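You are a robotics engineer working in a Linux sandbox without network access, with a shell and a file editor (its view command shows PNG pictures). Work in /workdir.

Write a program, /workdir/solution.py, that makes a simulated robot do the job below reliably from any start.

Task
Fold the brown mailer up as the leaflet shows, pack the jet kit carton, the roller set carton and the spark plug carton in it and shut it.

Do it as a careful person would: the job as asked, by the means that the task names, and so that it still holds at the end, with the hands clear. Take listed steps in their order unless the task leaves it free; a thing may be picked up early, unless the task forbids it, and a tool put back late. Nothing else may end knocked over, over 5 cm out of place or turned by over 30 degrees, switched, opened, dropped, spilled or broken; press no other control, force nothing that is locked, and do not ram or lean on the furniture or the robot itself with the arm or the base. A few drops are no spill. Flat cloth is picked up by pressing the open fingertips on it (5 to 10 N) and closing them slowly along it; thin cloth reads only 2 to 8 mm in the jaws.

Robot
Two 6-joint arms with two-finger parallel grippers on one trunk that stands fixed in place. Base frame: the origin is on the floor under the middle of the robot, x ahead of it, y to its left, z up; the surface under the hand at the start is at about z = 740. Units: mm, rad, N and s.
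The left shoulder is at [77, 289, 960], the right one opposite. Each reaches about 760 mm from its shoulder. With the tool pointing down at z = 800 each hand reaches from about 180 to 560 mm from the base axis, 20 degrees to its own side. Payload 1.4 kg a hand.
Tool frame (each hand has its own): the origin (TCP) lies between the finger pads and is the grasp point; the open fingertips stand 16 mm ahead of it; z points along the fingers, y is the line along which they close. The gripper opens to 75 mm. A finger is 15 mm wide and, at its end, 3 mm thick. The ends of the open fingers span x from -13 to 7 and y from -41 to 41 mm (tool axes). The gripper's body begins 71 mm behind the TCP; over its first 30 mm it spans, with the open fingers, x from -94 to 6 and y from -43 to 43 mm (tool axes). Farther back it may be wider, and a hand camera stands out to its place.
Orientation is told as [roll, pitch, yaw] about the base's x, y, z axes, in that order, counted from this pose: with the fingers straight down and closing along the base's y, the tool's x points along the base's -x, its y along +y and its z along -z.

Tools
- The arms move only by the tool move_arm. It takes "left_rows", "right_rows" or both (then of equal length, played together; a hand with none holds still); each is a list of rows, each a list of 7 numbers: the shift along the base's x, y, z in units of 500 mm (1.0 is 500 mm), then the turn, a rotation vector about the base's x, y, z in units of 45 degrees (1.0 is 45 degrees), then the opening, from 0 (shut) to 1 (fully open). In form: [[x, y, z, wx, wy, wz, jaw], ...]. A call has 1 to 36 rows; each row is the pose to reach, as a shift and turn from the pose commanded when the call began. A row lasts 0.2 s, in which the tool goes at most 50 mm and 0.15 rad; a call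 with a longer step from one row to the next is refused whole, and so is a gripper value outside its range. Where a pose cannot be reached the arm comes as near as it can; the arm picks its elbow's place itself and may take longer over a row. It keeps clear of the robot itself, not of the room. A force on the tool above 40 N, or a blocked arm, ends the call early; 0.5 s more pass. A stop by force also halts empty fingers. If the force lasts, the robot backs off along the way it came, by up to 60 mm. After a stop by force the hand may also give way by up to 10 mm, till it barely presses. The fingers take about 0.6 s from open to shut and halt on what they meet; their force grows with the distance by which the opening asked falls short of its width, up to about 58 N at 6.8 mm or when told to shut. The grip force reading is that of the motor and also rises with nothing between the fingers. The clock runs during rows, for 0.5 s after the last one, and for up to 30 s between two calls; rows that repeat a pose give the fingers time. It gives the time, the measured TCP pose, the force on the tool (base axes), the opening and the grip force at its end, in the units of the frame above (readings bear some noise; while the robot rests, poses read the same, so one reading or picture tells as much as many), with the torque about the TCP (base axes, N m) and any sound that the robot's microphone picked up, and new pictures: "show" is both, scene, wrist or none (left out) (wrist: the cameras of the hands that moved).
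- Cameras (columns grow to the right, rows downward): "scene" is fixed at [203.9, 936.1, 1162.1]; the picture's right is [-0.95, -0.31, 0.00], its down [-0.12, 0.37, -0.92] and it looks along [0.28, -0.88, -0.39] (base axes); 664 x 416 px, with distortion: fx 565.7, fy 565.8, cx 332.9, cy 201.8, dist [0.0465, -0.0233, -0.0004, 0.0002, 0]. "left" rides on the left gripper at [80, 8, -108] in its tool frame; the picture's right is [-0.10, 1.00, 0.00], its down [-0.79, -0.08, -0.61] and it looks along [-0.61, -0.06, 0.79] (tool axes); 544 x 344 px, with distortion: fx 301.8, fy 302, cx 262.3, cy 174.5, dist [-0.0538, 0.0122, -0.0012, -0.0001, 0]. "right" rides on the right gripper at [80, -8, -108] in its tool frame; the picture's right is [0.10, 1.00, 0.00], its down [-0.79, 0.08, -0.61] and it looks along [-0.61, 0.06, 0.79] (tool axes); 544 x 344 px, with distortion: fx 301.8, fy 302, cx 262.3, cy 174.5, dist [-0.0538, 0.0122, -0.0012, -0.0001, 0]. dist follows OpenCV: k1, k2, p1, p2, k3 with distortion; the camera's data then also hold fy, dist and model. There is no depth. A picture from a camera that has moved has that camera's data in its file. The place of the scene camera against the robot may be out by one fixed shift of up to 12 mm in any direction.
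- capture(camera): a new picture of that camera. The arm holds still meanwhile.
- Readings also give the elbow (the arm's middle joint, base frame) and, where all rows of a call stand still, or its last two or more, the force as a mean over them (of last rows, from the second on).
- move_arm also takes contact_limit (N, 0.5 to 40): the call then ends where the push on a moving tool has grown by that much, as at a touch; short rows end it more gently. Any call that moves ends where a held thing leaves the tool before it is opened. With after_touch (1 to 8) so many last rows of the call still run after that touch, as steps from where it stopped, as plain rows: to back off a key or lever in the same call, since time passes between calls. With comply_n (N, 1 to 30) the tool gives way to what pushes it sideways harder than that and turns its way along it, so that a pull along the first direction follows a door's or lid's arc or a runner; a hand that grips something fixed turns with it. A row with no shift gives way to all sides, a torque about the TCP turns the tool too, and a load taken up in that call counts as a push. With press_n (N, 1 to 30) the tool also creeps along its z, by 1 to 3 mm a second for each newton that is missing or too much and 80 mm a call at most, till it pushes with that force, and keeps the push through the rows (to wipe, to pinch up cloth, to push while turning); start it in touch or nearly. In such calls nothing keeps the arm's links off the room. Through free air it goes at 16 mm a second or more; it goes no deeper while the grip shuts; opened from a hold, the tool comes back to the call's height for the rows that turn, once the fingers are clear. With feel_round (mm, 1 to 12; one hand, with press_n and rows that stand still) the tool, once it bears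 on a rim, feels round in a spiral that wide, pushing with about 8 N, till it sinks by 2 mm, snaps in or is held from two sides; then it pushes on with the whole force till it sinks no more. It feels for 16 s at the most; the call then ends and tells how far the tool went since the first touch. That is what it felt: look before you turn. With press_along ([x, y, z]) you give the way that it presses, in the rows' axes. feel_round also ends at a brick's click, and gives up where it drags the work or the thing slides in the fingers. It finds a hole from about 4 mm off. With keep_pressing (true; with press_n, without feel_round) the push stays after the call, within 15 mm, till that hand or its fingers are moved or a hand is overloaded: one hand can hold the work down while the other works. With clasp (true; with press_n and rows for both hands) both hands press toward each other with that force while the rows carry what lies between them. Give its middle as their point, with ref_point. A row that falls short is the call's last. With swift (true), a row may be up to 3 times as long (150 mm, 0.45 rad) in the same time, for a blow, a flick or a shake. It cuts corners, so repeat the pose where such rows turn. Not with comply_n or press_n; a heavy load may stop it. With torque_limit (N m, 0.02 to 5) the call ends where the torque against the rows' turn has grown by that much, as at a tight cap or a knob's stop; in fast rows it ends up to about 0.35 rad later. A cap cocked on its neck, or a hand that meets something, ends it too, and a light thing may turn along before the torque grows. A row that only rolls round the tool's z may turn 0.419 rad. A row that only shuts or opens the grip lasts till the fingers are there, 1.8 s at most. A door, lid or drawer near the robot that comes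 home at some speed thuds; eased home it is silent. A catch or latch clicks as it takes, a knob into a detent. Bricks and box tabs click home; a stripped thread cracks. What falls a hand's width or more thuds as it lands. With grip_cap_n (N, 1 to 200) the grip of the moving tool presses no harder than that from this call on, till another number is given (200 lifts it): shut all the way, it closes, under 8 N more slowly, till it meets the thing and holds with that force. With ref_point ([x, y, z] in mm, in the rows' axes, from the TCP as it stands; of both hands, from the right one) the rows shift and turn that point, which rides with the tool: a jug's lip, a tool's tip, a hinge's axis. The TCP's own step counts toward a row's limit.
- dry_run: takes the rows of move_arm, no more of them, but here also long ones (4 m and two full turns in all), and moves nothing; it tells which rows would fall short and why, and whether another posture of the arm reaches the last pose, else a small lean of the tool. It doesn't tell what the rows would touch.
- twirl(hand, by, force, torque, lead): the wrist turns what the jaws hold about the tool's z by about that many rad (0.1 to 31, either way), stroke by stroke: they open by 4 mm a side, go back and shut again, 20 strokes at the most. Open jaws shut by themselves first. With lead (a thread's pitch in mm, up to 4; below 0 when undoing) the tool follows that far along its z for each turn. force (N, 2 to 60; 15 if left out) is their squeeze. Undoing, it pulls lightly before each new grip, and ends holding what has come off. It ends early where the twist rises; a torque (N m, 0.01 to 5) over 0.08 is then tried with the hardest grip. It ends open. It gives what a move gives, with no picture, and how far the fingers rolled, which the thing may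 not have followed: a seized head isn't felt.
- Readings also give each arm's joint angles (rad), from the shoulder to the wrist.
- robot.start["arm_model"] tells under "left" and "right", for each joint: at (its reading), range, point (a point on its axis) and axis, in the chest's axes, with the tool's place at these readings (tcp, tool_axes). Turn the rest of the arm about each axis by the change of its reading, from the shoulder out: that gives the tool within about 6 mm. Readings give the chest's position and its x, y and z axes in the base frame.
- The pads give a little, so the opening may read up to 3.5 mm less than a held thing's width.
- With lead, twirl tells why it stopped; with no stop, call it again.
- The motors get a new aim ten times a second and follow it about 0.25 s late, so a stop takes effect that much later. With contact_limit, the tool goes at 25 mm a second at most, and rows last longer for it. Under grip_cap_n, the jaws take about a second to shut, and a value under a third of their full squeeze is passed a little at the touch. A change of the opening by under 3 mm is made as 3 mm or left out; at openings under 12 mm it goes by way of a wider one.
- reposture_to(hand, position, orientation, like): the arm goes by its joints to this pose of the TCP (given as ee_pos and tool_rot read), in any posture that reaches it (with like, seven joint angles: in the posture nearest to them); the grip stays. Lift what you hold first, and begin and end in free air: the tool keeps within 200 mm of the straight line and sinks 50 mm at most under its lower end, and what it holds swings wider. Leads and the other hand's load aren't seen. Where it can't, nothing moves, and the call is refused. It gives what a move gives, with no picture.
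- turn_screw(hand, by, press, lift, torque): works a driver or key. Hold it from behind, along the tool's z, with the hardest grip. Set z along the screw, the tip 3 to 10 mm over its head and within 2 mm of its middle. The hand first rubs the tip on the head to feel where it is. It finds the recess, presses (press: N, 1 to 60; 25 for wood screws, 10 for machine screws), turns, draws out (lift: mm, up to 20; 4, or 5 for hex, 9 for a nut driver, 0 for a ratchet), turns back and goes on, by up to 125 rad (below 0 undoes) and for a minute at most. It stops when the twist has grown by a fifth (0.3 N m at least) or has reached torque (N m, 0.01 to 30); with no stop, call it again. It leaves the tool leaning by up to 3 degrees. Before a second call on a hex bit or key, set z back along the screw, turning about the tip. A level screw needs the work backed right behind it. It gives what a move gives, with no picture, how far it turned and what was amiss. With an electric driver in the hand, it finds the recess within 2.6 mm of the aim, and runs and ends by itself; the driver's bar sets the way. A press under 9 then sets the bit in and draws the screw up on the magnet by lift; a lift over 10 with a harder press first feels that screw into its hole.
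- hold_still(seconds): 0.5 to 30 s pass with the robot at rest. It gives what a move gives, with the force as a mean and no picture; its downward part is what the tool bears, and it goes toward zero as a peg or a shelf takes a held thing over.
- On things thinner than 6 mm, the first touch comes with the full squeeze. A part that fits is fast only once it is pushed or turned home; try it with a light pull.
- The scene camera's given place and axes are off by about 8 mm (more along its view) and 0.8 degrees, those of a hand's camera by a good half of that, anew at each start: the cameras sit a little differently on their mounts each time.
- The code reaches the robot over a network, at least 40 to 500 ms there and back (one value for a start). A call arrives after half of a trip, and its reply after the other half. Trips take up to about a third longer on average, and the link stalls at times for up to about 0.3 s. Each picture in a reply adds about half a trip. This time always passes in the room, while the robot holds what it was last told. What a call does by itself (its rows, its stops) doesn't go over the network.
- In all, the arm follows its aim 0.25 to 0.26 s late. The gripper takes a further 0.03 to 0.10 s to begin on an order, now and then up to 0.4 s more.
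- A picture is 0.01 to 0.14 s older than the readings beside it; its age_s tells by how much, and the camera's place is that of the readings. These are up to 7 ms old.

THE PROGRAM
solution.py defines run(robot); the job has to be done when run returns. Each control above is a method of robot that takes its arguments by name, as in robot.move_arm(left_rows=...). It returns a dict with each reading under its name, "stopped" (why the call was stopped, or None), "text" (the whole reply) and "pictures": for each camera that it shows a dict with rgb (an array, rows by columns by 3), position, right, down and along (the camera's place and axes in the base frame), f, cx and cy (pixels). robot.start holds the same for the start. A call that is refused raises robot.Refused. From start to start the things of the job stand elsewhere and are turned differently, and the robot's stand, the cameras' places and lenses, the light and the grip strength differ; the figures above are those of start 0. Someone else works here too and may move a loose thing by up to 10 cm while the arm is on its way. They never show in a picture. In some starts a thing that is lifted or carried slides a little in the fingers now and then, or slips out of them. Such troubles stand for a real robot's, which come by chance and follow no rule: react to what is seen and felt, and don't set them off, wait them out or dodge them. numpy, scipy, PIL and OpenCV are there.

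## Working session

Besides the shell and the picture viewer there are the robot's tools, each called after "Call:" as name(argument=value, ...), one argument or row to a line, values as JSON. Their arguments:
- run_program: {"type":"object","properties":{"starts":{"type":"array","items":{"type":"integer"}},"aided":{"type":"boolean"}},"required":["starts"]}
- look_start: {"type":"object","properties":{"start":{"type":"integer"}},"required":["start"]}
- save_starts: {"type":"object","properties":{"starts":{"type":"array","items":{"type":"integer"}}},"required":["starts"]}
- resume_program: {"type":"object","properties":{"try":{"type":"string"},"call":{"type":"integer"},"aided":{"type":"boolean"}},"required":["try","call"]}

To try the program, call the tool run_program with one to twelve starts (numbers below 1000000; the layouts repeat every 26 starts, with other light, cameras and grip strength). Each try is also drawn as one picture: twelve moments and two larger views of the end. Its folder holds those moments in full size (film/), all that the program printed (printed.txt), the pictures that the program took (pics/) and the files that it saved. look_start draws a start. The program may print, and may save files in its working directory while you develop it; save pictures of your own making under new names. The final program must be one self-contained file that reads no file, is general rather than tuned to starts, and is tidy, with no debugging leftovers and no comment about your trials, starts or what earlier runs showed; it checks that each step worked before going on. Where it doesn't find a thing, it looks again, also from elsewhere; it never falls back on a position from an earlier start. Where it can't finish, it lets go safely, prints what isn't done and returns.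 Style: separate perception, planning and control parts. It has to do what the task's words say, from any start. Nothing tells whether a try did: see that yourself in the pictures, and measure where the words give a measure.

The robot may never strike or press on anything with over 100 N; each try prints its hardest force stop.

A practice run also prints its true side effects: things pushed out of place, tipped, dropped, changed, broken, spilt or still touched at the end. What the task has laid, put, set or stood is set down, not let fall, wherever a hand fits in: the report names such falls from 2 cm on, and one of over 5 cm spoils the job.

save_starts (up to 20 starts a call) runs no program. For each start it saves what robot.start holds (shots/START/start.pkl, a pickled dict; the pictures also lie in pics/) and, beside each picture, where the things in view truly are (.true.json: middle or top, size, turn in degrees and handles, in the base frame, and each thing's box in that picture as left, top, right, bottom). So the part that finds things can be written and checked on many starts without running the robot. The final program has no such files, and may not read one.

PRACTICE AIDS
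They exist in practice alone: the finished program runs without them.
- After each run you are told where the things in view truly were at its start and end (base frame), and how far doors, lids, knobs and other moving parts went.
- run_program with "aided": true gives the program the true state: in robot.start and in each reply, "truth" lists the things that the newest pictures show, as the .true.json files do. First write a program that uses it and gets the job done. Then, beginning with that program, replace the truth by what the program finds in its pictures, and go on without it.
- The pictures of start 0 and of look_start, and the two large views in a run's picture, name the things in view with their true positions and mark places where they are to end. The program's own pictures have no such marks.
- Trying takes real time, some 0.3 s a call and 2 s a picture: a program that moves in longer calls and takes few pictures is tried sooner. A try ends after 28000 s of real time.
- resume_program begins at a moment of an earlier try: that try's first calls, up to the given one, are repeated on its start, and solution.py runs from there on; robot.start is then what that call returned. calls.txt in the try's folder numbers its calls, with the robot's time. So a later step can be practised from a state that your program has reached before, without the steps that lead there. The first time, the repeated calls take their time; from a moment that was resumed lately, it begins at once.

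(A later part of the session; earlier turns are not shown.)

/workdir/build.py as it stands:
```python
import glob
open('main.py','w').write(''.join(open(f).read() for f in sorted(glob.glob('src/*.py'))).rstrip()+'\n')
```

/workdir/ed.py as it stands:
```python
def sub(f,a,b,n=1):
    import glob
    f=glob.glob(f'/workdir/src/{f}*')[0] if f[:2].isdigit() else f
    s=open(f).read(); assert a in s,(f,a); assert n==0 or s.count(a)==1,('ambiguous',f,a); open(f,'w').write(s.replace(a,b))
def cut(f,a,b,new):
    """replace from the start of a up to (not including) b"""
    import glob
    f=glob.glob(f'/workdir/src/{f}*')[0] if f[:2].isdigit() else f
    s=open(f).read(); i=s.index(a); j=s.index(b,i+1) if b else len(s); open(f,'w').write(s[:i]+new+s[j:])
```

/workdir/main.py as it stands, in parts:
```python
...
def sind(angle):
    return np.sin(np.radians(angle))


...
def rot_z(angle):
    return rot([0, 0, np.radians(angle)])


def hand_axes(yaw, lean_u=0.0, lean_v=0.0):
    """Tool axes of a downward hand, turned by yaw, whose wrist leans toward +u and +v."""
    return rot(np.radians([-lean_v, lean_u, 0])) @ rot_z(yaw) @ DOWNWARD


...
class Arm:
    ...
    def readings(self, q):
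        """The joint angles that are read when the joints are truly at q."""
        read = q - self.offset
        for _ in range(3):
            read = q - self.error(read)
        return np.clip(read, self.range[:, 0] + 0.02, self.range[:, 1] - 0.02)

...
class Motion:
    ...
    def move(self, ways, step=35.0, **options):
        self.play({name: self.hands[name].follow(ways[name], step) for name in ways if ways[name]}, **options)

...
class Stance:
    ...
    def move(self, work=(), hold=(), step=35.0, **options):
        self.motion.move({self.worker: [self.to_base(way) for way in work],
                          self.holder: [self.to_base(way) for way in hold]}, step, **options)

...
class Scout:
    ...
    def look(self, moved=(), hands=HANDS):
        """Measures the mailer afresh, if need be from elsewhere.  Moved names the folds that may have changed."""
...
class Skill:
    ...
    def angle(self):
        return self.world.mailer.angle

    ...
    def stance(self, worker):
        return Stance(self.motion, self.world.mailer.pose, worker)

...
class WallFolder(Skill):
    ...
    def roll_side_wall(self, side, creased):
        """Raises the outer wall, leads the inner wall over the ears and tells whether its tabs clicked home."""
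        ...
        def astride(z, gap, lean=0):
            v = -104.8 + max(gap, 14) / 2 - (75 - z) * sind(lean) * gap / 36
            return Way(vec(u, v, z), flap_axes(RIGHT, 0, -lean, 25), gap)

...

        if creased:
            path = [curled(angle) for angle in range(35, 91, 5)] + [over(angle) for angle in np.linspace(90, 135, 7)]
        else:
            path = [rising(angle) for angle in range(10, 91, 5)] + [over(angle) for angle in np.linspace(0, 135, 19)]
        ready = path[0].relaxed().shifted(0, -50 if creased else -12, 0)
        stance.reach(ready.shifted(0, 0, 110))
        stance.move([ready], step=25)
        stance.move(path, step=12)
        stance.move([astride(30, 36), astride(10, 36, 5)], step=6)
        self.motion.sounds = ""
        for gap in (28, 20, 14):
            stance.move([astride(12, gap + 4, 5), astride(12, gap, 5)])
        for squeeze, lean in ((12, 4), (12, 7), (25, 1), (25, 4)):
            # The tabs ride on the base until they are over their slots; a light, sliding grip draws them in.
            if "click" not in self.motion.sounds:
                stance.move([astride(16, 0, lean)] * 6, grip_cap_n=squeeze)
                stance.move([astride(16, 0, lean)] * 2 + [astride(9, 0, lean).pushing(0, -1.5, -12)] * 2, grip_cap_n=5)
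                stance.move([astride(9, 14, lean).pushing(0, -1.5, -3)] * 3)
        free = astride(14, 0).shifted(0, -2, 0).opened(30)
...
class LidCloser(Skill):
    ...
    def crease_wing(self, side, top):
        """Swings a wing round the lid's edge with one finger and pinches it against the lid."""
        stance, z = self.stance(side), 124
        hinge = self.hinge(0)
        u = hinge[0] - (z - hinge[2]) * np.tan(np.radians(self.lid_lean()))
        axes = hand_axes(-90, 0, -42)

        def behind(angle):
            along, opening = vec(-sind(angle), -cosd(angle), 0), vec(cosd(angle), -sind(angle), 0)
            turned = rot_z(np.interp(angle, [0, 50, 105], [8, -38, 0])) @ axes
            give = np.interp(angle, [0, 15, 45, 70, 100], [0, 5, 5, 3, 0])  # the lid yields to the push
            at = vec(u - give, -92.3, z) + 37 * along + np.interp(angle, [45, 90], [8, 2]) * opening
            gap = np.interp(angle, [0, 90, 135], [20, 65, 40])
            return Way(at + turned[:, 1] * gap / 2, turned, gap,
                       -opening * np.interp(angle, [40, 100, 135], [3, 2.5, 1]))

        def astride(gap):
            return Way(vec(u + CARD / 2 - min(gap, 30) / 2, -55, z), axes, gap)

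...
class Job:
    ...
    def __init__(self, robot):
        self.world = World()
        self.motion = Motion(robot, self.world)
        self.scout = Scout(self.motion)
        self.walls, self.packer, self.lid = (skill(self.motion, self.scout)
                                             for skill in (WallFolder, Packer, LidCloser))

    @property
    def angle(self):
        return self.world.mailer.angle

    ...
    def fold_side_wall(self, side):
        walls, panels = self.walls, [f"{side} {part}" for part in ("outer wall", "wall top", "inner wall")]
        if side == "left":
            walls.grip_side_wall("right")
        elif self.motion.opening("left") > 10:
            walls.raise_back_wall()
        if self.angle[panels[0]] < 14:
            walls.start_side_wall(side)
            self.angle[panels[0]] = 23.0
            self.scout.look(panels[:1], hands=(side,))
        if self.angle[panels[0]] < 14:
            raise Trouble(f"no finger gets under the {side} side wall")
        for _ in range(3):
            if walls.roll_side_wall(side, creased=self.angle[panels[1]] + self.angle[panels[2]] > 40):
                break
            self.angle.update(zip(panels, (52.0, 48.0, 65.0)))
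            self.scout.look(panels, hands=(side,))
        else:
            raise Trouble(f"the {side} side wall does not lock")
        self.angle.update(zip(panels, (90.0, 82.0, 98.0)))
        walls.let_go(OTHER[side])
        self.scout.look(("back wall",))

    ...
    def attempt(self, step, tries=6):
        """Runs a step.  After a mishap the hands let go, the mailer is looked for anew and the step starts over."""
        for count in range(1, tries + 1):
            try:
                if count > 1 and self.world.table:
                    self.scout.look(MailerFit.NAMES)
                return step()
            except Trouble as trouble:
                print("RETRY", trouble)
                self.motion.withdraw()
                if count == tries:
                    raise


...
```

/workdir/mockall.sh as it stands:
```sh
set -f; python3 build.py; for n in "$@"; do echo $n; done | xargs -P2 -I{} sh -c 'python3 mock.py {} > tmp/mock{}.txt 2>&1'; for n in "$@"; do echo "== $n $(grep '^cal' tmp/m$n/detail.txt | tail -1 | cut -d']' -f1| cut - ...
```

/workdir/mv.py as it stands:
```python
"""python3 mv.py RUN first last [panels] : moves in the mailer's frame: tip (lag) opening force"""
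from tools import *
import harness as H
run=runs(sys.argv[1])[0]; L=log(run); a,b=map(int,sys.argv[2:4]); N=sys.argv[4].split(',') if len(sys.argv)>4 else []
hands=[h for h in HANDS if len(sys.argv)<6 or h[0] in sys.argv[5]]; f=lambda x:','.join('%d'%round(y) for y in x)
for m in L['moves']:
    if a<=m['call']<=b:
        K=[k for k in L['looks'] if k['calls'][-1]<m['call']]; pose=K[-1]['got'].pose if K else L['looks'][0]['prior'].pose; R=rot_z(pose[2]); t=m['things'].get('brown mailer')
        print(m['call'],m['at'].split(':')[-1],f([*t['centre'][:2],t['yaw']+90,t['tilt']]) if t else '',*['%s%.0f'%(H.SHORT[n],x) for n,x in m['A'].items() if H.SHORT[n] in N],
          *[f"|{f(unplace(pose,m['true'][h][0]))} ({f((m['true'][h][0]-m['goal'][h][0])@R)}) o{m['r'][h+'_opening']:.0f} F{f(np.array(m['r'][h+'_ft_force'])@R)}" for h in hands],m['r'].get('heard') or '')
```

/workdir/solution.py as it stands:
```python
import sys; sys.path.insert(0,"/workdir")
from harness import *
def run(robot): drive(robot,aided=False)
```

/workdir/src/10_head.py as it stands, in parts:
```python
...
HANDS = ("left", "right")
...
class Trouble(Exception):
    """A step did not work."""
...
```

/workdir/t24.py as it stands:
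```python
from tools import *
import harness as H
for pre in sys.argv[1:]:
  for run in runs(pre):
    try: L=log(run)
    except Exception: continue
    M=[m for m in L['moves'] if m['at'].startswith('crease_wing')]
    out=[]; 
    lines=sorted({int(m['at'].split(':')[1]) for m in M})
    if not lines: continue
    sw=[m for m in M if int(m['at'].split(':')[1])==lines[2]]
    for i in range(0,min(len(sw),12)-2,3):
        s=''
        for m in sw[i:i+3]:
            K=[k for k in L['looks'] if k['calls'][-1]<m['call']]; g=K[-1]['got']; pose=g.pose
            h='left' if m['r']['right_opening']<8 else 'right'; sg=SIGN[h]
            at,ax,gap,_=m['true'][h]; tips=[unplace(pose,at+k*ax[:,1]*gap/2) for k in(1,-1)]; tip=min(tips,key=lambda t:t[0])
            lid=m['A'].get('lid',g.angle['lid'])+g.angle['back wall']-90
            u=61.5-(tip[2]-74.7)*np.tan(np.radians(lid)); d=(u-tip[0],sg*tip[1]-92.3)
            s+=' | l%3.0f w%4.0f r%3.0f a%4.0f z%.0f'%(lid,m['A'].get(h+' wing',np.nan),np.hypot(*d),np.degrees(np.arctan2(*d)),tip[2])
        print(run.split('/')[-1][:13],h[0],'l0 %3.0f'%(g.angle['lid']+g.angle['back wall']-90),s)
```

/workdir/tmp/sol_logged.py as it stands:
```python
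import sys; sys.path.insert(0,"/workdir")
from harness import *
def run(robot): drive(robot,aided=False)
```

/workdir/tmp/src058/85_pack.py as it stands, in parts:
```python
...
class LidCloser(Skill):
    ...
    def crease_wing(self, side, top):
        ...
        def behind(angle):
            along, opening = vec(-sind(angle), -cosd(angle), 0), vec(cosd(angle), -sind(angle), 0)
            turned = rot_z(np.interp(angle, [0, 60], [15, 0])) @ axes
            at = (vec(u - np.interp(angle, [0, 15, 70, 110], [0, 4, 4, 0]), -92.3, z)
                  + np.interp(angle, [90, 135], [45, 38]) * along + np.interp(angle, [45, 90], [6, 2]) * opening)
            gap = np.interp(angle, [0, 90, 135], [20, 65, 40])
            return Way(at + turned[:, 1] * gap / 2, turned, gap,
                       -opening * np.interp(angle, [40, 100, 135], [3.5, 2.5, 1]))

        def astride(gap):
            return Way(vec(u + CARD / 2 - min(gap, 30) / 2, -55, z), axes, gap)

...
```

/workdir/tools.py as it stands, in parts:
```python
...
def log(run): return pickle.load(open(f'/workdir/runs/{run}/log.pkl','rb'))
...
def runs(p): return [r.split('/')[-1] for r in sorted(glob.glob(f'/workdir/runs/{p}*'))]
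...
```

```bash
cd /workdir && cat > tmp/e.py <<'E'
from ed import *
cut('85','''            turned = rot_z(np.interp(angle, [0, 50, 105], [8, -38, 0])) @ axes''','''        def astride(gap):''','''            turned = rot_z(np.interp(angle, [0, 60], [15, 0])) @ axes
            give = np.interp(angle, [0, 15, 45, 70, 110], [0, 7, 7, 4, 0])  # the lid yields to the push
            at = (vec(u - give, -92.3, z + 7 * sind(angle) ** 2) + np.interp(angle, [35, 90], [lever, 38]) * along
                  + np.interp(angle, [45, 90], [6, 2]) * opening)
            gap = np.interp(angle, [0, 90, 135], [20, 65, 40])
            return Way(at + turned[:, 1] * gap / 2, turned, gap,
                       -opening * np.interp(angle, [40, 100, 135], [3.5, 2.5, 1]))

''')
sub('85','''        axes = hand_axes(-90, 0, -42)
''','''        axes = hand_axes(-90, 0, -42)
        lever = 45 if self.angle[f"{side} wing"] < 15 else 39  # a fresh crease is stiffer
''')
E
PYTHONPATH=. python3 tmp/e.py; SKIP='crease_front_ear\|views_from' sh mockall.sh 0 5 10 23; python3 mv.py 066_start179 300 400 bw,row,rwt,riw r | cut -c1-110 | head -90
```

```text
== 0 [385.  30.   0. g3 ALL DONE
== 5 [391.1 -30.    4.  g5 ALL DONE crease_wing:2229 l ik -3 crease_wing:2232 l ik -3 crease_wing:2226 r ik -5
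== 10 [396.8 -90.    8.1 g5 ALL DONE slide_blank:1760 arms 9 turn_back_wall:1897 l ik -3 crease_wing:2228 l ik -12; r ik -7 crease_wing:2229 l ik -13 crease_wing:2232 l ik -13 crease_wing:2233 l ik -5 crease_wing:2226 r ik -13
== 23 [384.5   0.1  -0.  g6 ALL DONE
300 2012 382,30,1,0 row90 rwt14 riw122 |-5,-84,47 (3,2,7) o40 F0,0,2 
301 2013 382,30,1,0 row90 rwt16 riw138 |-1,-88,24 (7,5,14) o35 F1,1,4 
304 2016 384,31,1,0 row90 rwt29 riw133 |0,-91,22 (8,4,10) o28 F-2,-3,5 
305 2016 384,31,2,0 row90 bw91 rwt40 riw129 |0,-95,21 (8,3,9) o20 F0,0,4 
308 2016 385,31,1,0 row90 bw91 rwt52 riw123 |1,-97,19 (9,3,7) o14 F-3,-3,4 
309 2020 384,31,1,0 row90 bw91 rwt58 riw121 |0,-99,19 (8,-1,3) o10 F1,-1,2 
310 2021 385,31,1,0 row90 bw91 rwt60 riw119 |-3,-100,8 (5,-2,-1) o10 F2,-1,11 
311 2022 384,31,1,0 row90 bw91 rwt60 riw117 |-2,-100,9 (6,0,0) o14 F2,3,4 
312 2020 385,32,1,2 row90 bw91 rwt60 riw119 |-2,-99,17 (6,-1,1) o10 F0,-4,0 
313 2021 383,32,0,0 row90 bw91 rwt60 riw119 |-7,-100,7 (1,-2,-2) o12 F1,0,12 
314 2022 383,32,0,0 row90 bw91 rwt61 riw119 |-4,-100,10 (4,1,1) o14 F3,2,4 
315 2020 383,32,0,0 row90 bw91 rwt61 riw119 |-5,-97,11 (3,1,-5) o9 F0,1,-2 
316 2021 383,32,0,0 row90 bw91 rwt60 riw119 |-7,-100,8 (1,-2,-1) o9 F0,2,10 
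317 2022 383,32,0,0 row90 bw91 rwt61 riw117 |-6,-99,9 (2,-1,0) o14 F-1,1,2 
318 2020 383,32,0,1 row90 bw91 rwt61 riw119 |-7,-97,14 (1,0,-2) o9 F-2,-2,-1 
319 2021 383,33,0,0 row90 bw91 rwt61 riw118 |-10,-98,7 (-2,-1,-2) o9 F0,-1,11 
320 2022 383,33,0,0 row90 bw91 rwt62 riw118 |-8,-100,9 (0,-1,0) o14 F-1,0,4 
321 2024 383,32,0,0 row52 bw91 rwt35 riw78 |-34,-100,119 (-4,0,-5) o30 F1,0,-3 
322 1573 383,32,0,0 bw91 |-83,-109,266 (-3,0,-5) o75 F-3,-2,-3 
325 2010 383,32,0,0 bw91 rwt35 riw78 |-13,-177,167 (-5,-2,-3) o75 F-2,1,2 
326 2011 383,32,0,0 row52 bw91 rwt35 riw78 |-13,-177,60 (-5,-1,-1) o75 F-2,0,3 
327 2012 382,33,0,0 row88 rwt30 riw115 |-13,-88,37 (-5,-1,-3) o40 F-2,-2,1 
328 2013 382,33,0,0 row90 rwt32 riw127 |-9,-92,10 (-1,0,0) o35 F-1,0,0 
329 2016 382,33,0,0 row90 rwt36 riw130 |-9,-94,10 (-1,1,-2) o27 F2,2,-1 
332 2016 382,34,0,0 row90 bw91 rwt48 riw125 |-7,-97,11 (1,1,-1) o19 F3,4,-3 
333 2016 383,35,1,0 row90 bw91 rwt56 riw121 |-6,-99,12 (2,0,0) o15 F0,1,0 
334 2020 383,35,1,0 row90 bw91 rwt58 riw122 |-6,-98,14 (2,0,-2) o9 F1,0,-1 
335 2021 383,35,1,0 row90 bw91 rwt59 riw121 |-9,-100,9 (-1,-2,0) o9 F1,-1,13 
336 2022 383,35,1,0 row90 bw91 rwt59 riw120 |-8,-102,9 (0,-2,0) o14 F1,1,4 
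337 2020 383,35,0,2 row90 bw91 rwt60 riw120 |-10,-99,16 (-2,-1,0) o10 F0,-4,1 
338 2021 382,35,0,0 row90 bw91 rwt60 riw119 |-14,-101,6 (-6,-3,-3) o13 F0,0,11 
339 2022 382,35,0,0 row90 bw91 rwt60 riw120 |-9,-103,9 (-1,-2,0) o15 F0,0,2 
340 2020 382,35,0,0 row90 bw91 rwt60 riw120 |-9,-99,10 (-1,-1,-6) o9 F0,1,-1 
341 2021 382,35,0,0 row90 bw91 rwt60 riw120 |-11,-102,7 (-3,-4,-2) o9 F1,2,12 
342 2022 382,35,0,0 row90 bw91 rwt60 riw116 |-9,-99,9 (-1,-1,0) o14 F0,2,3 
343 2020 382,35,0,2 row90 bw91 rwt61 riw119 |-10,-98,16 (-2,-1,0) o9 F-2,-3,-1 
344 2021 382,35,0,0 row90 bw91 rwt61 riw119 |-13,-100,7 (-5,-2,-2) o9 F1,0,13 
345 2022 382,35,0,0 row90 bw91 rwt61 riw118 |-11,-101,9 (-3,-1,0) o14 F1,2,5 
346 2024 382,34,0,0 row52 bw91 rwt34 riw78 |-34,-104,119 (-4,-4,-5) o30 F0,0,-4 
347 1573 382,34,0,0 bw91 |-82,-112,268 (-2,-3,-3) o75 F-3,-3,-3 
350 2010 382,34,0,0 bw91 rwt34 riw78 |-11,-176,168 (-3,-1,-3) o75 F1,1,-1 
351 2011 382,34,0,0 row52 bw91 rwt34 riw78 |-9,-178,60 (-1,-3,-1) o75 F0,0,2 
352 2012 384,40,0,0 row90 rwt22 riw120 |-11,-83,40 (-3,3,0) o40 F0,-1,0 
353 2013 384,40,0,0 row90 rwt28 riw131 |-7,-88,13 (1,4,3) o36 F-2,-3,2 
354 2016 384,40,0,0 row90 rwt33 riw131 |-6,-90,13 (2,5,1) o27 F-1,1,-1 
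355 2016 384,40,0,0 row90 rwt42 riw128 |-6,-93,12 (2,5,0) o20 F1,1,-1 
356 2016 384,39,0,0 row90 bw91 rwt51 riw125 |-7,-95,12 (1,5,0) o14 F-1,-2,0 
357 2020 384,39,0,0 row90 bw91 rwt58 riw121 |-7,-97,12 (1,0,-4) o10 F0,0,-2 
358 2021 384,39,0,0 row90 bw91 rwt60 riw120 |-10,-99,7 (-2,-1,-2) o10 F1,0,10 
359 2022 384,39,0,0 row90 bw91 rwt58 riw120 |-8,-99,9 (0,1,0) o14 F0,2,3 
360 2020 384,39,0,2 row90 bw91 rwt59 riw120 |-8,-97,17 (0,1,1) o10 F-1,-3,0 
361 2021 383,39,0,0 row90 bw91 rwt60 riw119 |-13,-100,7 (-5,-2,-2) o13 F1,-1,12 
362 2022 383,39,0,0 row90 bw91 rwt60 riw120 |-9,-101,9 (-1,0,0) o14 F2,1,1 
363 2020 383,39,0,0 row90 bw91 rwt60 riw120 |-10,-97,10 (-2,0,-6) o9 F1,1,-2 
364 2021 382,39,0,0 row90 bw91 rwt60 riw120 |-12,-100,7 (-4,-2,-2) o9 F0,1,12 
365 2022 382,39,0,0 row90 bw91 rwt60 riw117 |-9,-98,9 (-1,1,0) o14 F1,1,5 
366 2020 382,38,-1,1 row90 bw91 rwt60 riw120 |-12,-99,13 (-4,-1,-3) o9 F-1,-3,0 
367 2021 382,38,-1,0 row90 bw91 rwt60 riw120 |-14,-100,8 (-6,-2,-1) o9 F-4,-3,13 
368 2022 382,38,-1,0 row90 bw91 rwt61 riw119 |-12,-102,8 (-4,-2,-1) o14 F0,2,2 
369 2024 383,37,0,0 row52 bw91 rwt34 riw78 |-35,-104,121 (-5,-5,-3) o30 F1,0,-2 
370 1573 383,37,0,0 bw91 |-82,-113,269 (-2,-4,-2) o75 F0,1,-3 
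373 1497 381,37,0,0 bw41 |-83,-114,270 (0,1,0) o75 F0,0,0 
374 1497 381,37,0,0 bw41 |-85,-117,270 (-2,-2,0) o75 F0,0,1 
375 1503 381,37,0,0 bw41 riw76 |-85,-117,270 (-2,-2,0) o75 F2,0,0 
376 1573 381,37,0,0 row51 rwt33 riw76 |-83,-113,270 (-3,-4,-1) o75 F0,-1,-1 
377 1573 381,37,0,0 row51 rwt33 riw76 |-83,-113,270 (-3,-4,-1) o75 F-1,-1,0 
381 1923 381,37,0,0 row51 bw41 rwt33 riw76 |-25,-174,111 (0,-4,-1) o0 F0,1,2 
382 1924 381,37,0,0 row51 bw41 rwt33 riw76 |-27,-165,28 (-2,-5,1) o0 F-1,0,3 
383 1924 381,37,0,0 row51 bw41 rwt33 riw76 |-28,-165,-1 (-3,-5,-3) o0 F3,-2,7 
384 1573 381,37,0,0 row51 bw41 rwt33 riw76 |-28,-165,-1 (-3,-5,-3) o0 F1,-1,5 
387 1896 381,37,0,0 row51 bw41 rwt33 riw76 |-27,-165,-1 (-3,-5,-3) o0 F0,-1,5 
388 1897 381,37,0,0 row51 bw41 rwt33 riw76 |-27,-165,-1 (-2,-6,-3) o0 F1,-1,5 
389 1898 380,35,-1,0 row51 bw41 rwt33 riw76 |-27,-165,-1 (-2,-6,-3) o0 F1,0,6 
390 1902 381,34,0,0 row51 bw88 rwt33 riw76 |-27,-165,-1 (-2,-6,-3) o0 F0,0,4 
391 1933 382,34,0,0 row51 bw88 rwt33 riw76 |-27,-162,1 (-3,-3,-1) o0 F1,0,0 
392 1933 382,34,0,0 row51 bw88 rwt33 riw76 |-30,-171,120 (-6,-2,-2) o0 F0,0,-1 
393 1573 382,34,0,0 bw88 |-82,-112,266 (-3,-3,-5) o75 F-3,-3,-3 
396 2010 382,34,0,0 bw88 rwt33 riw76 |-11,-178,167 (-3,-3,-3) o75 F1,0,0 
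397 2011 382,34,0,0 row51 bw88 rwt33 riw76 |-10,-177,60 (-2,-2,0) o75 F0,0,2 
398 2012 387,43,0,0 row91 rwt6 riw115 |-5,-76,58 (3,10,19) o41 F-4,-2,9 
399 2013 387,43,0,0 row90 bw91 rwt30 riw132 |-7,-87,13 (1,5,3) o36 F-2,-1,2 
400 2016 388,42,1,0 row90 bw91 rwt32 riw131 |-6,-87,13 (2,8,1) o28 F0,2,-1 
```

```bash
cd /workdir && cat > t25.py <<'E'
from tools import *
import harness as H
for pre in sys.argv[1:]:
  for run in runs(pre):
    try: L=log(run)
    except Exception: continue
    A={}; cur=None; out=[]
    for m in L['moves']:
        A.update(m['A'])
        if m['at'].startswith('roll_side_wall'):
            if cur is None: cur=[]; out.append(cur)
            cur.append((m,dict(A)))
        elif cur is not None: cur=None
    for c in out:
        h='left' if c[2][0]['r']['left_opening']>20 else 'right'
        g=lambda i:'bw%.0f fw%.0f wt%.0f iw%.0f'%tuple(c[i][1].get(n,np.nan) for n in('back wall','front wall',h+' wall top',h+' inner wall'))
        k=[i for i,(m,_) in enumerate(c) if 'click' in str(m['r'].get('heard'))]
        if len(c)>3: print(run[:13],h[0],g(1)[:9],'|',g(2),'dz%.0f'%(c[2][0]['true'][h][0]-c[2][0]['goal'][h][0])[2],'|',g(3),'|',k,len(c),g(-1)[10:])
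E
python3 t25.py 058 061 063 064 065 066
```

```text
058_start100 r bw90 fw88 | bw90 fw88 wt98 iw38 dz8 | bw90 fw88 wt98 iw62 | [8] 11 wt88 iw91
058_start100 l bw90 fw88 | bw90 fw88 wt100 iw37 dz5 | bw90 fw88 wt99 iw60 | [9] 11 wt82 iw97
058_start79 r bw90 fw88 | bw90 fw88 wt99 iw35 dz7 | bw90 fw88 wt99 iw59 | [] 8 wt80 iw99
058_start79 l bw90 fw88 | bw90 fw88 wt99 iw35 dz9 | bw90 fw88 wt99 iw58 | [8] 11 wt82 iw97
058_start82 r bw90 fw86 | bw90 fw86 wt98 iw36 dz8 | bw90 fw86 wt98 iw61 | [9] 11 wt84 iw95
058_start82 l bw90 fw88 | bw90 fw88 wt99 iw35 dz7 | bw90 fw88 wt99 iw58 | [9] 11 wt81 iw98
058_start91 r bw87 fw87 | bw87 fw87 wt99 iw34 dz7 | bw87 fw87 wt99 iw58 | [9] 11 wt84 iw95
058_start91 l bw87 fw88 | bw87 fw88 wt99 iw32 dz9 | bw87 fw88 wt99 iw58 | [8] 11 wt82 iw98
061_start104 r bw90 fw88 | bw90 fw88 wt99 iw35 dz8 | bw90 fw88 wt99 iw59 | [9] 11 wt82 iw97
061_start104 l bw89 fw88 | bw89 fw88 wt99 iw37 dz6 | bw89 fw88 wt99 iw60 | [11] 14 wt81 iw98
061_start106 r bw90 fw88 | bw90 fw88 wt99 iw37 dz7 | bw90 fw88 wt99 iw60 | [8] 11 wt82 iw97
061_start106 l bw90 fw88 | bw90 fw88 wt100 iw33 dz7 | bw90 fw88 wt99 iw59 | [8] 11 wt83 iw96
061_start113 r bw88 fw88 | bw88 fw88 wt99 iw36 dz5 | bw88 fw88 wt99 iw60 | [8] 11 wt82 iw98
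061_start113 l bw88 fw88 | bw88 fw88 wt100 iw34 dz8 | bw88 fw88 wt100 iw57 | [8] 11 wt82 iw98
061_start117 r bw88 fw88 | bw88 fw88 wt99 iw35 dz7 | bw88 fw88 wt99 iw61 | [12] 14 wt84 iw96
061_start117 l bw89 fw88 | bw89 fw88 wt99 iw36 dz8 | bw89 fw88 wt99 iw60 | [11] 14 wt81 iw98
061_start120 r bw90 fw88 | bw90 fw88 wt99 iw35 dz7 | bw90 fw88 wt99 iw59 | [9] 11 wt85 iw94
061_start120 l bw90 fw88 | bw90 fw88 wt100 iw34 dz8 | bw90 fw88 wt99 iw58 | [] 8 wt80 iw99
065_start133 r bw87 fw88 | bw87 fw88 wt99 iw37 dz5 | bw87 fw88 wt99 iw59 | [9] 11 wt83 iw96
065_start133 l bw88 fw88 | bw88 fw88 wt100 iw34 dz7 | bw88 fw88 wt100 iw58 | [8] 11 wt81 iw98
065_start140 r bw87 fw88 | bw87 fw88 wt99 iw37 dz5 | bw87 fw88 wt99 iw61 | [8] 11 wt82 iw97
065_start140 l bw87 fw88 | bw87 fw88 wt100 iw32 dz10 | bw87 fw88 wt100 iw56 | [6] 8 wt80 iw99
065_start144 r bw88 fw88 | bw88 fw88 wt99 iw34 dz8 | bw88 fw88 wt99 iw59 | [8] 11 wt86 iw94
065_start144 l bw88 fw88 | bw88 fw88 wt99 iw36 dz7 | bw88 fw88 wt99 iw59 | [8] 11 wt83 iw96
065_start180 r bw89 fw88 | bw89 fw88 wt99 iw35 dz6 | bw89 fw88 wt99 iw60 | [9] 11 wt84 iw95
065_start180 l bw90 fw88 | bw90 fw88 wt99 iw35 dz8 | bw90 fw88 wt99 iw57 | [9] 11 wt84 iw96
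066_start161 r bw87 fw88 | bw87 fw88 wt98 iw38 dz5 | bw87 fw88 wt99 iw61 | [8] 11 wt83 iw97
066_start161 l bw88 fw88 | bw88 fw88 wt100 iw33 dz8 | bw88 fw88 wt100 iw58 | [8] 11 wt81 iw98
066_start162 r bw88 fw88 | bw88 fw88 wt99 iw34 dz7 | bw88 fw88 wt99 iw58 | [9] 11 wt81 iw98
066_start162 l bw88 fw88 | bw88 fw88 wt100 iw36 dz8 | bw88 fw88 wt100 iw59 | [9] 11 wt81 iw98
066_start163 r bw88 fw88 | bw88 fw88 wt99 iw36 dz6 | bw88 fw88 wt99 iw60 | [8] 11 wt82 iw98
066_start163 l bw89 fw88 | bw89 fw88 wt100 iw32 dz9 | bw89 fw88 wt100 iw58 | [9] 11 wt83 iw96
066_start164 r bw87 fw88 | bw87 fw88 wt99 iw38 dz5 | bw87 fw88 wt99 iw60 | [] 8 wt80 iw99
066_start164 l bw88 fw88 | bw88 fw88 wt99 iw33 dz9 | bw88 fw88 wt99 iw59 | [] 8 wt80 iw99
066_start166 r bw86 fw88 | bw87 fw88 wt99 iw37 dz6 | bw87 fw88 wt99 iw60 | [8] 11 wt81 iw98
066_start166 l bw87 fw88 | bw87 fw88 wt99 iw31 dz10 | bw87 fw88 wt99 iw58 | [9] 11 wt84 iw96
066_start179 r bw92 fw88 | bw92 fw88 wt14 iw122 dz7 | bw92 fw88 wt16 iw138 | [] 20 wt35 iw78
066_start179 r bw91 fw88 | bw91 fw88 wt30 iw115 dz-3 | bw91 fw88 wt32 iw127 | [] 20 wt34 iw78
066_start179 r bw91 fw88 | bw91 fw88 wt22 iw120 dz-0 | bw91 fw88 wt28 iw131 | [] 20 wt34 iw78
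066_start179 r bw88 fw88 | bw88 fw89 wt6 iw115 dz19 | bw91 fw88 wt30 iw132 | [] 20 wt32 iw78
066_start179 r bw91 fw88 | bw91 fw88 wt-8 iw126 dz27 | bw91 fw88 wt24 iw133 | [] 20 wt34 iw78
066_start179 r bw91 fw88 | bw91 fw92 wt-6 iw124 dz19 | bw91 fw92 wt-4 iw126 | [] 20 wt36 iw78
066_start179 r bw89 fw87 | bw89 fw88 wt18 iw116 dz12 | bw89 fw88 wt34 iw128 | [] 20 wt35 iw78
066_start179 r bw90 fw88 | bw90 fw88 wt-12 iw128 dz29 | bw90 fw88 wt-8 iw124 | [] 20 wt8 iw80
066_start179 r bw91 fw87 | bw91 fw88 wt26 iw118 dz0 | bw91 fw88 wt25 iw132 | [] 20 wt33 iw80
066_start179 r bw90 fw82 | bw90 fw87 wt4 iw111 dz22 | bw90 fw87 wt1 iw116 | [] 20 wt36 iw80
066_start179 r bw91 fw88 | bw91 fw88 wt-10 iw125 dz33 | bw91 fw89 wt-9 iw125 | [] 13 wt31 iw121
066_start179 r bw88 fw82 | bw88 fw85 wt1 iw116 dz22 | bw88 fw86 wt2 iw119 | [] 20 wt37 iw79
066_start179 r bw88 fw86 | bw88 fw91 wt0 iw120 dz17 | bw87 fw88 wt29 iw113 | [] 4 wt29 iw113
```

```bash
cd /workdir && grep -n "force\|RETRY" runs/066_start179/detail.txt | cut -c1-200 | tail; python3 - <<'E'
from tools import *
L=log('066_start179'); print(L['moves'][-1]['call'])
E
```

```text
62:RETRY the right side wall does not lock
87:RETRY the right side wall does not lock
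98: > 502 roll_side_wall:2012 stopped in row 25 (right hand): the force on the tool passed its limit at 40 N (the readings are from after the stop); the commanded pose is now the m
99:RETRY stopped in row 25 (right hand): the force on the tool passed its limit at 40 N (the readings are from after the stop); the commanded pose is now the measured one
216:RETRY the right side wall does not lock
301: > 686 roll_side_wall:2022 stopped in row 2 (right hand): the force on the tool passed its limit at 85 N (the readings are from after the stop); the commanded pose is now the me
302:RETRY stopped in row 2 (right hand): the force on the tool passed its limit at 85 N (the readings are from after the stop); the commanded pose is now the measured one
396: > 771 roll_side_wall:2013 stopped in row 3 (right hand): the force on the tool passed its limit at 40 N (the readings are from after the stop); the commanded pose is now the me
397:RETRY stopped in row 3 (right hand): the force on the tool passed its limit at 40 N (the readings are from after the stop); the commanded pose is now the measured one
430:main.Trouble: stopped in row 3 (right hand): the force on the tool passed its limit at 40 N (the readings are from after the stop); the commanded pose is now the measured one
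775
```

```bash
cd /workdir && cat > tmp/e.py <<'E'
from ed import *
sub('80','''        stance.move(path, step=12)
        stance.move([astride(30, 36)''','''        stance.move(path, step=12)
        if self.motion.lag(side)[2] < -16:
            raise Trouble(f"the {side} inner wall does not go down")
        stance.move([astride(30, 36)''')
cut('90','''        for _ in range(3):
            if walls.roll_side_wall''','''        self.angle.update(zip(panels, (90.0, 82.0, 98.0)))''','''        while self.rolls_left[side]:
            self.rolls_left[side] -= 1
            if walls.roll_side_wall(side, creased=self.angle[panels[1]] + self.angle[panels[2]] > 40):
                break
            self.angle.update(zip(panels, (52.0, 48.0, 65.0)))
            self.scout.look(panels, hands=(side,))
        else:
            raise Stuck(f"the {side} side wall does not lock")
''')
sub('90','''                                             for skill in (WallFolder, Packer, LidCloser))
''','''                                             for skill in (WallFolder, Packer, LidCloser))
        self.rolls_left = dict.fromkeys(HANDS, 4)
''')
sub('90','''                if count == tries:''','''                if count == tries or isinstance(trouble, Stuck):''')
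E
PYTHONPATH=. python3 tmp/e.py; sed -n 1,50p src/10_head.py; free -m; cat runs/066_start16*/printed.txt | grep MB
```

```text
"""Folds a flat mailer, packs three cartons into it and shuts it.

Parts: models (arms, hands, mailer, cartons), perception, planning, control, skills, and the job.
Units are mm, N and degrees; joint angles are in rad.  The mailer's frame has its origin on the table
under the middle of the base, u toward the lid, v to the left and z up.
"""
import copy
import re
from collections import namedtuple
from contextlib import contextmanager, suppress
from functools import partial
from itertools import product

import cv2
import numpy as np
from scipy.optimize import least_squares
from scipy.spatial import ConvexHull
from scipy.spatial.distance import cdist
from scipy.spatial.transform import Rotation

cv2.setNumThreads(1)

TABLE = 740.0
HANDS = ("left", "right")
CAMERAS = (*HANDS, "scene")
SIGN = {"left": 1, "right": -1}
OTHER = {"left": "right", "right": "left"}
UP = np.array([0.0, 0.0, 1.0])
DOWNWARD = np.diag([-1.0, 1.0, -1.0])
FULL_GAP = 75.0
FINGERTIP = np.array([0.0, 0.0, 16.0])


class Trouble(Exception):
    """A step did not work."""


# ======================================================================================================
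# Geometry
# ======================================================================================================

def sind(angle):
    return np.sin(np.radians(angle))


def cosd(angle):
    return np.cos(np.radians(angle))


def vec(*values):
               total        used        free      shared  buff/cache   available
Mem:            3984         287        3749          13         143        3697
Swap:              0           0           0
t 1971.7 calls 785 cpu 210 MB 225
t 998.9 calls 498 cpu 52 MB 228
t 1015.8 calls 491 cpu 51 MB 229
t 999.4 calls 512 cpu 60 MB 229
t 1103.0 calls 543 cpu 63 MB 226
```

```bash
cd /workdir && cat > tmp/e.py <<'E'
from ed import *
sub('10','''    """A step did not work."""
''','''    """A step did not work."""


class Stuck(Trouble):
    """Trying the step again would not help."""
''')
E
PYTHONPATH=. python3 tmp/e.py; SKIP='crease_front_ear\|views_from' sh mockall.sh 11 18; cp tmp/sol_logged.py solution.py
```

```text
== 11 [385.1  14.9  -0.  g4 ALL DONE
== 18 [384.8  30.    0.  g4 ALL DONE
```

Call:
run_program(
  starts=[193,194,197,199,200,201,202,203,207,187,205,192],
  aided=true,
)

```text
start 193: the program ran to its end; ended at 1107 s after 512 calls; force stops 0; side effects: none; picture: runs/067_start193/film.png
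truly, at the start (base frame, mm): brown mailer middle [351.0, 20.0, 741.0], turned -118.0 degrees; jet kit carton middle [415.0, 333.0, 748.0], turned 96.0 degrees; brown mailer inside top [354.0, 18.0, 743.0], turned -118.0 degrees; roller set carton middle [379.0, -321.0, 749.0], turned -178.0 degrees; spark plug carton middle [234.0, -339.0, 750.0], turned 2.0 degrees; brown mailer front wall middle [265.0, 67.0, 741.0], turned to 0.0 degrees (shut 90.0, open 0.0); brown mailer left front ear middle [326.0, 179.0, 741.0], turned to -0.0 degrees (shut 90.0, open 0.0); brown mailer left outer wall middle [417.0, 143.0, 741.0], turned to 0.0 degrees (shut 90.0, open 0.0); brown mailer left wall top middle [436.0, 179.0, 741.0], turned to 0.0 degrees (shut 90.0, open 0.0); brown mailer left inner wall middle [455.0, 213.0, 741.0], turned to 0.0 degrees (shut 90.0, open 0.0); brown mailer back wall middle [437.0, -26.0, 741.0], turned to -0.0 degrees (shut 90.0, open 0.0); brown mailer left back ear middle [496.0, 87.0, 741.0], turned to 0.0 degrees (shut 90.0, open 0.0); brown mailer right inner wall middle [246.0, -172.0, 741.0], turned to 0.0 degrees (shut 90.0, open 0.0); brown mailer right wall top middle [265.0, -138.0, 741.0], turned to 0.0 degrees (shut 90.0, open 0.0); brown mailer right front ear middle [205.0, -46.0, 741.0], turned to -0.0 degrees (shut 90.0, open 0.0); brown mailer right outer wall middle [284.0, -103.0, 741.0], turned to 0.0 degrees (shut 90.0, open 0.0)
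truly, at the end (base frame, mm): brown mailer right wall top middle [365.0, -103.0, 815.0], turned to 83.8 degrees (shut 90.0, open 0.0); brown mailer left wall top middle [366.0, 98.0, 815.0], turned to 82.5 degrees (shut 90.0, open 0.0); brown mailer right outer wall middle [365.0, -106.0, 778.0], turned to 89.7 degrees (shut 90.0, open 0.0); brown mailer left front ear middle [332.0, 98.0, 777.0], turned to 89.6 degrees (shut 90.0, open 0.0); brown mailer left outer wall middle [366.0, 101.0, 778.0], turned to 89.7 degrees (shut 90.0, open 0.0); brown mailer right inner wall middle [365.0, -99.0, 779.0], turned to 95.6 degrees (shut 90.0, open 0.0); brown mailer right lid wing middle [367.0, -91.0, 785.0], turned to 98.0 degrees (shut 90.0, open 0.0); brown mailer left inner wall middle [366.0, 94.0, 779.0], turned to 96.9 degrees (shut 90.0, open 0.0); brown mailer left lid wing middle [367.0, 86.0, 785.0], turned to 98.1 degrees (shut 90.0, open 0.0); brown mailer lid middle [366.0, -2.0, 812.0], turned to 91.3 degrees (shut 90.0, open 0.0); brown mailer front wall middle [304.0, -2.0, 778.0], turned to 89.3 degrees (shut 90.0, open 0.0); brown mailer tuck flap middle [307.0, -2.0, 777.0], turned to 88.4 degrees (shut 90.0, open 0.0); brown mailer back wall middle [426.0, -2.0, 778.0], turned to 90.9 degrees (shut 90.0, open 0.0)
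truly, parts that move: brown mailer front wall turns from 90 (shut) to 0 (open) degrees: 0 at the start, 0 to 147 on the way, 89.3 at the end; brown mailer left front ear turns from 90 (shut) to 0 (open) degrees: -0 at the start, -27.9 to 149.3 on the way, 89.6 at the end; brown mailer left outer wall turns from 90 (shut) to 0 (open) degrees: 0 at the start, 0 to 90.4 on the way, 89.7 at the end; brown mailer left wall top turns from 90 (shut) to 0 (open) degrees: 0 at the start, 0 to 99.5 on the way, 82.5 at the end; brown mailer left inner wall turns from 90 (shut) to 0 (open) degrees: 0 at the start, 0 to 107 on the way, 96.9 at the end; brown mailer back wall turns from 90 (shut) to 0 (open) degrees: -0 at the start, -0 to 91.1 on the way, 90.9 at the end; brown mailer left back ear turns from 90 (shut) to 0 (open) degrees: 0 at the start, -0.1 to 163.6 on the way, 89.6 at the end; brown mailer right inner wall turns from 90 (shut) to 0 (open) degrees: 0 at the start, 0 to 109 on the way, 95.6 at the end
ALL DONE
t 1107.2 calls 512 cpu 52 MB 252

start 194: the program ran to its end; ended at 980 s after 500 calls; force stops 0; side effects: none; picture: runs/067_start194/film.png
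truly, at the start (base frame, mm): brown mailer middle [419.0, 26.0, 741.0], turned -118.0 degrees; jet kit carton middle [389.0, 355.0, 748.0], turned 180.0 degrees; brown mailer inside top [423.0, 24.0, 743.0], turned -118.0 degrees; roller set carton middle [485.0, -378.0, 749.0], turned 172.0 degrees; spark plug carton middle [313.0, -344.0, 750.0], turned -139.0 degrees; brown mailer front wall middle [333.0, 72.0, 741.0], turned to 0.0 degrees (shut 90.0, open 0.0); brown mailer right inner wall middle [315.0, -167.0, 741.0], turned to 0.0 degrees (shut 90.0, open 0.0); brown mailer left front ear middle [395.0, 184.0, 741.0], turned to -0.0 degrees (shut 90.0, open 0.0); brown mailer right wall top middle [334.0, -133.0, 741.0], turned to 0.0 degrees (shut 90.0, open 0.0); brown mailer right back ear middle [444.0, -133.0, 741.0], turned to 0.0 degrees (shut 90.0, open 0.0); brown mailer right outer wall middle [353.0, -98.0, 741.0], turned to 0.0 degrees (shut 90.0, open 0.0); brown mailer right front ear middle [274.0, -41.0, 741.0], turned to -0.0 degrees (shut 90.0, open 0.0); brown mailer left outer wall middle [486.0, 149.0, 741.0], turned to 0.0 degrees (shut 90.0, open 0.0); brown mailer right lid wing middle [534.0, -172.0, 741.0], turned to 0.0 degrees (shut 90.0, open 0.0); brown mailer left wall top middle [505.0, 184.0, 741.0], turned to 0.0 degrees (shut 90.0, open 0.0); brown mailer left inner wall middle [523.0, 218.0, 741.0], turned to 0.0 degrees (shut 90.0, open 0.0)
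truly, at the end (base frame, mm): brown mailer right wall top middle [366.0, -100.0, 815.0], turned to 84.1 degrees (shut 90.0, open 0.0); brown mailer left wall top middle [365.0, 100.0, 815.0], turned to 80.8 degrees (shut 90.0, open 0.0); brown mailer left front ear middle [331.0, 100.0, 777.0], turned to 89.6 degrees (shut 90.0, open 0.0); brown mailer left outer wall middle [365.0, 104.0, 778.0], turned to 89.7 degrees (shut 90.0, open 0.0); brown mailer right outer wall middle [366.0, -103.0, 778.0], turned to 89.7 degrees (shut 90.0, open 0.0); brown mailer left inner wall middle [365.0, 97.0, 780.0], turned to 98.5 degrees (shut 90.0, open 0.0); brown mailer right inner wall middle [366.0, -96.0, 779.0], turned to 95.3 degrees (shut 90.0, open 0.0); brown mailer left lid wing middle [366.0, 89.0, 785.0], turned to 97.4 degrees (shut 90.0, open 0.0); brown mailer right lid wing middle [367.0, -87.0, 785.0], turned to 99.6 degrees (shut 90.0, open 0.0); brown mailer lid middle [366.0, 0.0, 812.0], turned to 91.2 degrees (shut 90.0, open 0.0); brown mailer front wall middle [303.0, 0.0, 778.0], turned to 89.3 degrees (shut 90.0, open 0.0); brown mailer tuck flap middle [307.0, 0.0, 777.0], turned to 88.5 degrees (shut 90.0, open 0.0); brown mailer back wall middle [426.0, 0.0, 778.0], turned to 91.0 degrees (shut 90.0, open 0.0)
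truly, parts that move: brown mailer front wall turns from 90 (shut) to 0 (open) degrees: 0 at the start, 0 to 147.1 on the way, 89.3 at the end; brown mailer right inner wall turns from 90 (shut) to 0 (open) degrees: 0 at the start, 0 to 109.8 on the way, 95.3 at the end; brown mailer left front ear turns from 90 (shut) to 0 (open) degrees: -0 at the start, -27.9 to 148.6 on the way, 89.6 at the end; brown mailer right wall top turns from 90 (shut) to 0 (open) degrees: 0 at the start, 0 to 99.4 on the way, 84.1 at the end; brown mailer right back ear turns from 90 (shut) to 0 (open) degrees: 0 at the start, -0.1 to 163.3 on the way, 89.6 at the end; brown mailer right outer wall turns from 90 (shut) to 0 (open) degrees: 0 at the start, 0 to 90.3 on the way, 89.7 at the end; brown mailer right front ear turns from 90 (shut) to 0 (open) degrees: -0 at the start, -27.9 to 150.1 on the way, 89.6 at the end; brown mailer left outer wall turns from 90 (shut) to 0 (open) degrees: 0 at the start, 0 to 90.3 on the way, 89.7 at the end
ALL DONE
t 980.5 calls 500 cpu 48 MB 252

start 197: the program ran to its end; ended at 1010 s after 493 calls; force stops 0; side effects: none; picture: runs/067_start197/film.png
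truly, at the start (base frame, mm): brown mailer middle [430.0, -14.0, 741.0], turned -89.0 degrees; jet kit carton middle [418.0, 330.0, 748.0], turned -118.0 degrees; brown mailer inside top [434.0, -14.0, 743.0], turned -89.0 degrees; roller set carton middle [512.0, -343.0, 749.0], turned 130.0 degrees; spark plug carton middle [349.0, -416.0, 750.0], turned -13.0 degrees; brown mailer left front ear middle [331.0, 112.0, 741.0], turned to -0.0 degrees (shut 90.0, open 0.0); brown mailer front wall middle [332.0, -16.0, 741.0], turned to 0.0 degrees (shut 90.0, open 0.0); brown mailer left outer wall middle [428.0, 126.0, 741.0], turned to 0.0 degrees (shut 90.0, open 0.0); brown mailer left wall top middle [427.0, 165.0, 741.0], turned to 0.0 degrees (shut 90.0, open 0.0); brown mailer left inner wall middle [426.0, 205.0, 741.0], turned to 0.0 degrees (shut 90.0, open 0.0); brown mailer right front ear middle [336.0, -144.0, 741.0], turned to -0.0 degrees (shut 90.0, open 0.0); brown mailer left back ear middle [524.0, 115.0, 741.0], turned to 0.0 degrees (shut 90.0, open 0.0); brown mailer back wall middle [528.0, -13.0, 741.0], turned to -0.0 degrees (shut 90.0, open 0.0); brown mailer right outer wall middle [432.0, -154.0, 741.0], turned to 0.0 degrees (shut 90.0, open 0.0); brown mailer right inner wall middle [434.0, -233.0, 741.0], turned to 0.0 degrees (shut 90.0, open 0.0); brown mailer right wall top middle [433.0, -194.0, 741.0], turned to 0.0 degrees (shut 90.0, open 0.0)
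truly, at the end (base frame, mm): brown mailer middle [366.0, 5.0, 741.0], turned -77.0 degrees; brown mailer left wall top middle [343.0, 103.0, 815.0], turned to 90.3 degrees (shut 90.0, open 0.0); brown mailer right wall top middle [389.0, -92.0, 815.0], turned to 83.9 degrees (shut 90.0, open 0.0); brown mailer left outer wall middle [342.0, 106.0, 778.0], turned to 89.6 degrees (shut 90.0, open 0.0); brown mailer left lid wing middle [347.0, 92.0, 785.0], turned to 95.7 degrees (shut 90.0, open 0.0); brown mailer left front ear middle [310.0, 95.0, 777.0], turned to 89.5 degrees (shut 90.0, open 0.0); brown mailer right front ear middle [355.0, -100.0, 777.0], turned to 89.6 degrees (shut 90.0, open 0.0); brown mailer right outer wall middle [390.0, -96.0, 778.0], turned to 89.7 degrees (shut 90.0, open 0.0); brown mailer right inner wall middle [388.0, -89.0, 779.0], turned to 95.5 degrees (shut 90.0, open 0.0); brown mailer right lid wing middle [387.0, -80.0, 785.0], turned to 98.8 degrees (shut 90.0, open 0.0); brown mailer lid middle [366.0, 5.0, 812.0], turned to 91.4 degrees (shut 90.0, open 0.0); brown mailer front wall middle [306.0, -9.0, 778.0], turned to 89.4 degrees (shut 90.0, open 0.0); brown mailer tuck flap middle [309.0, -8.0, 777.0], turned to 88.2 degrees (shut 90.0, open 0.0); brown mailer back wall middle [425.0, 19.0, 778.0], turned to 90.8 degrees (shut 90.0, open 0.0)
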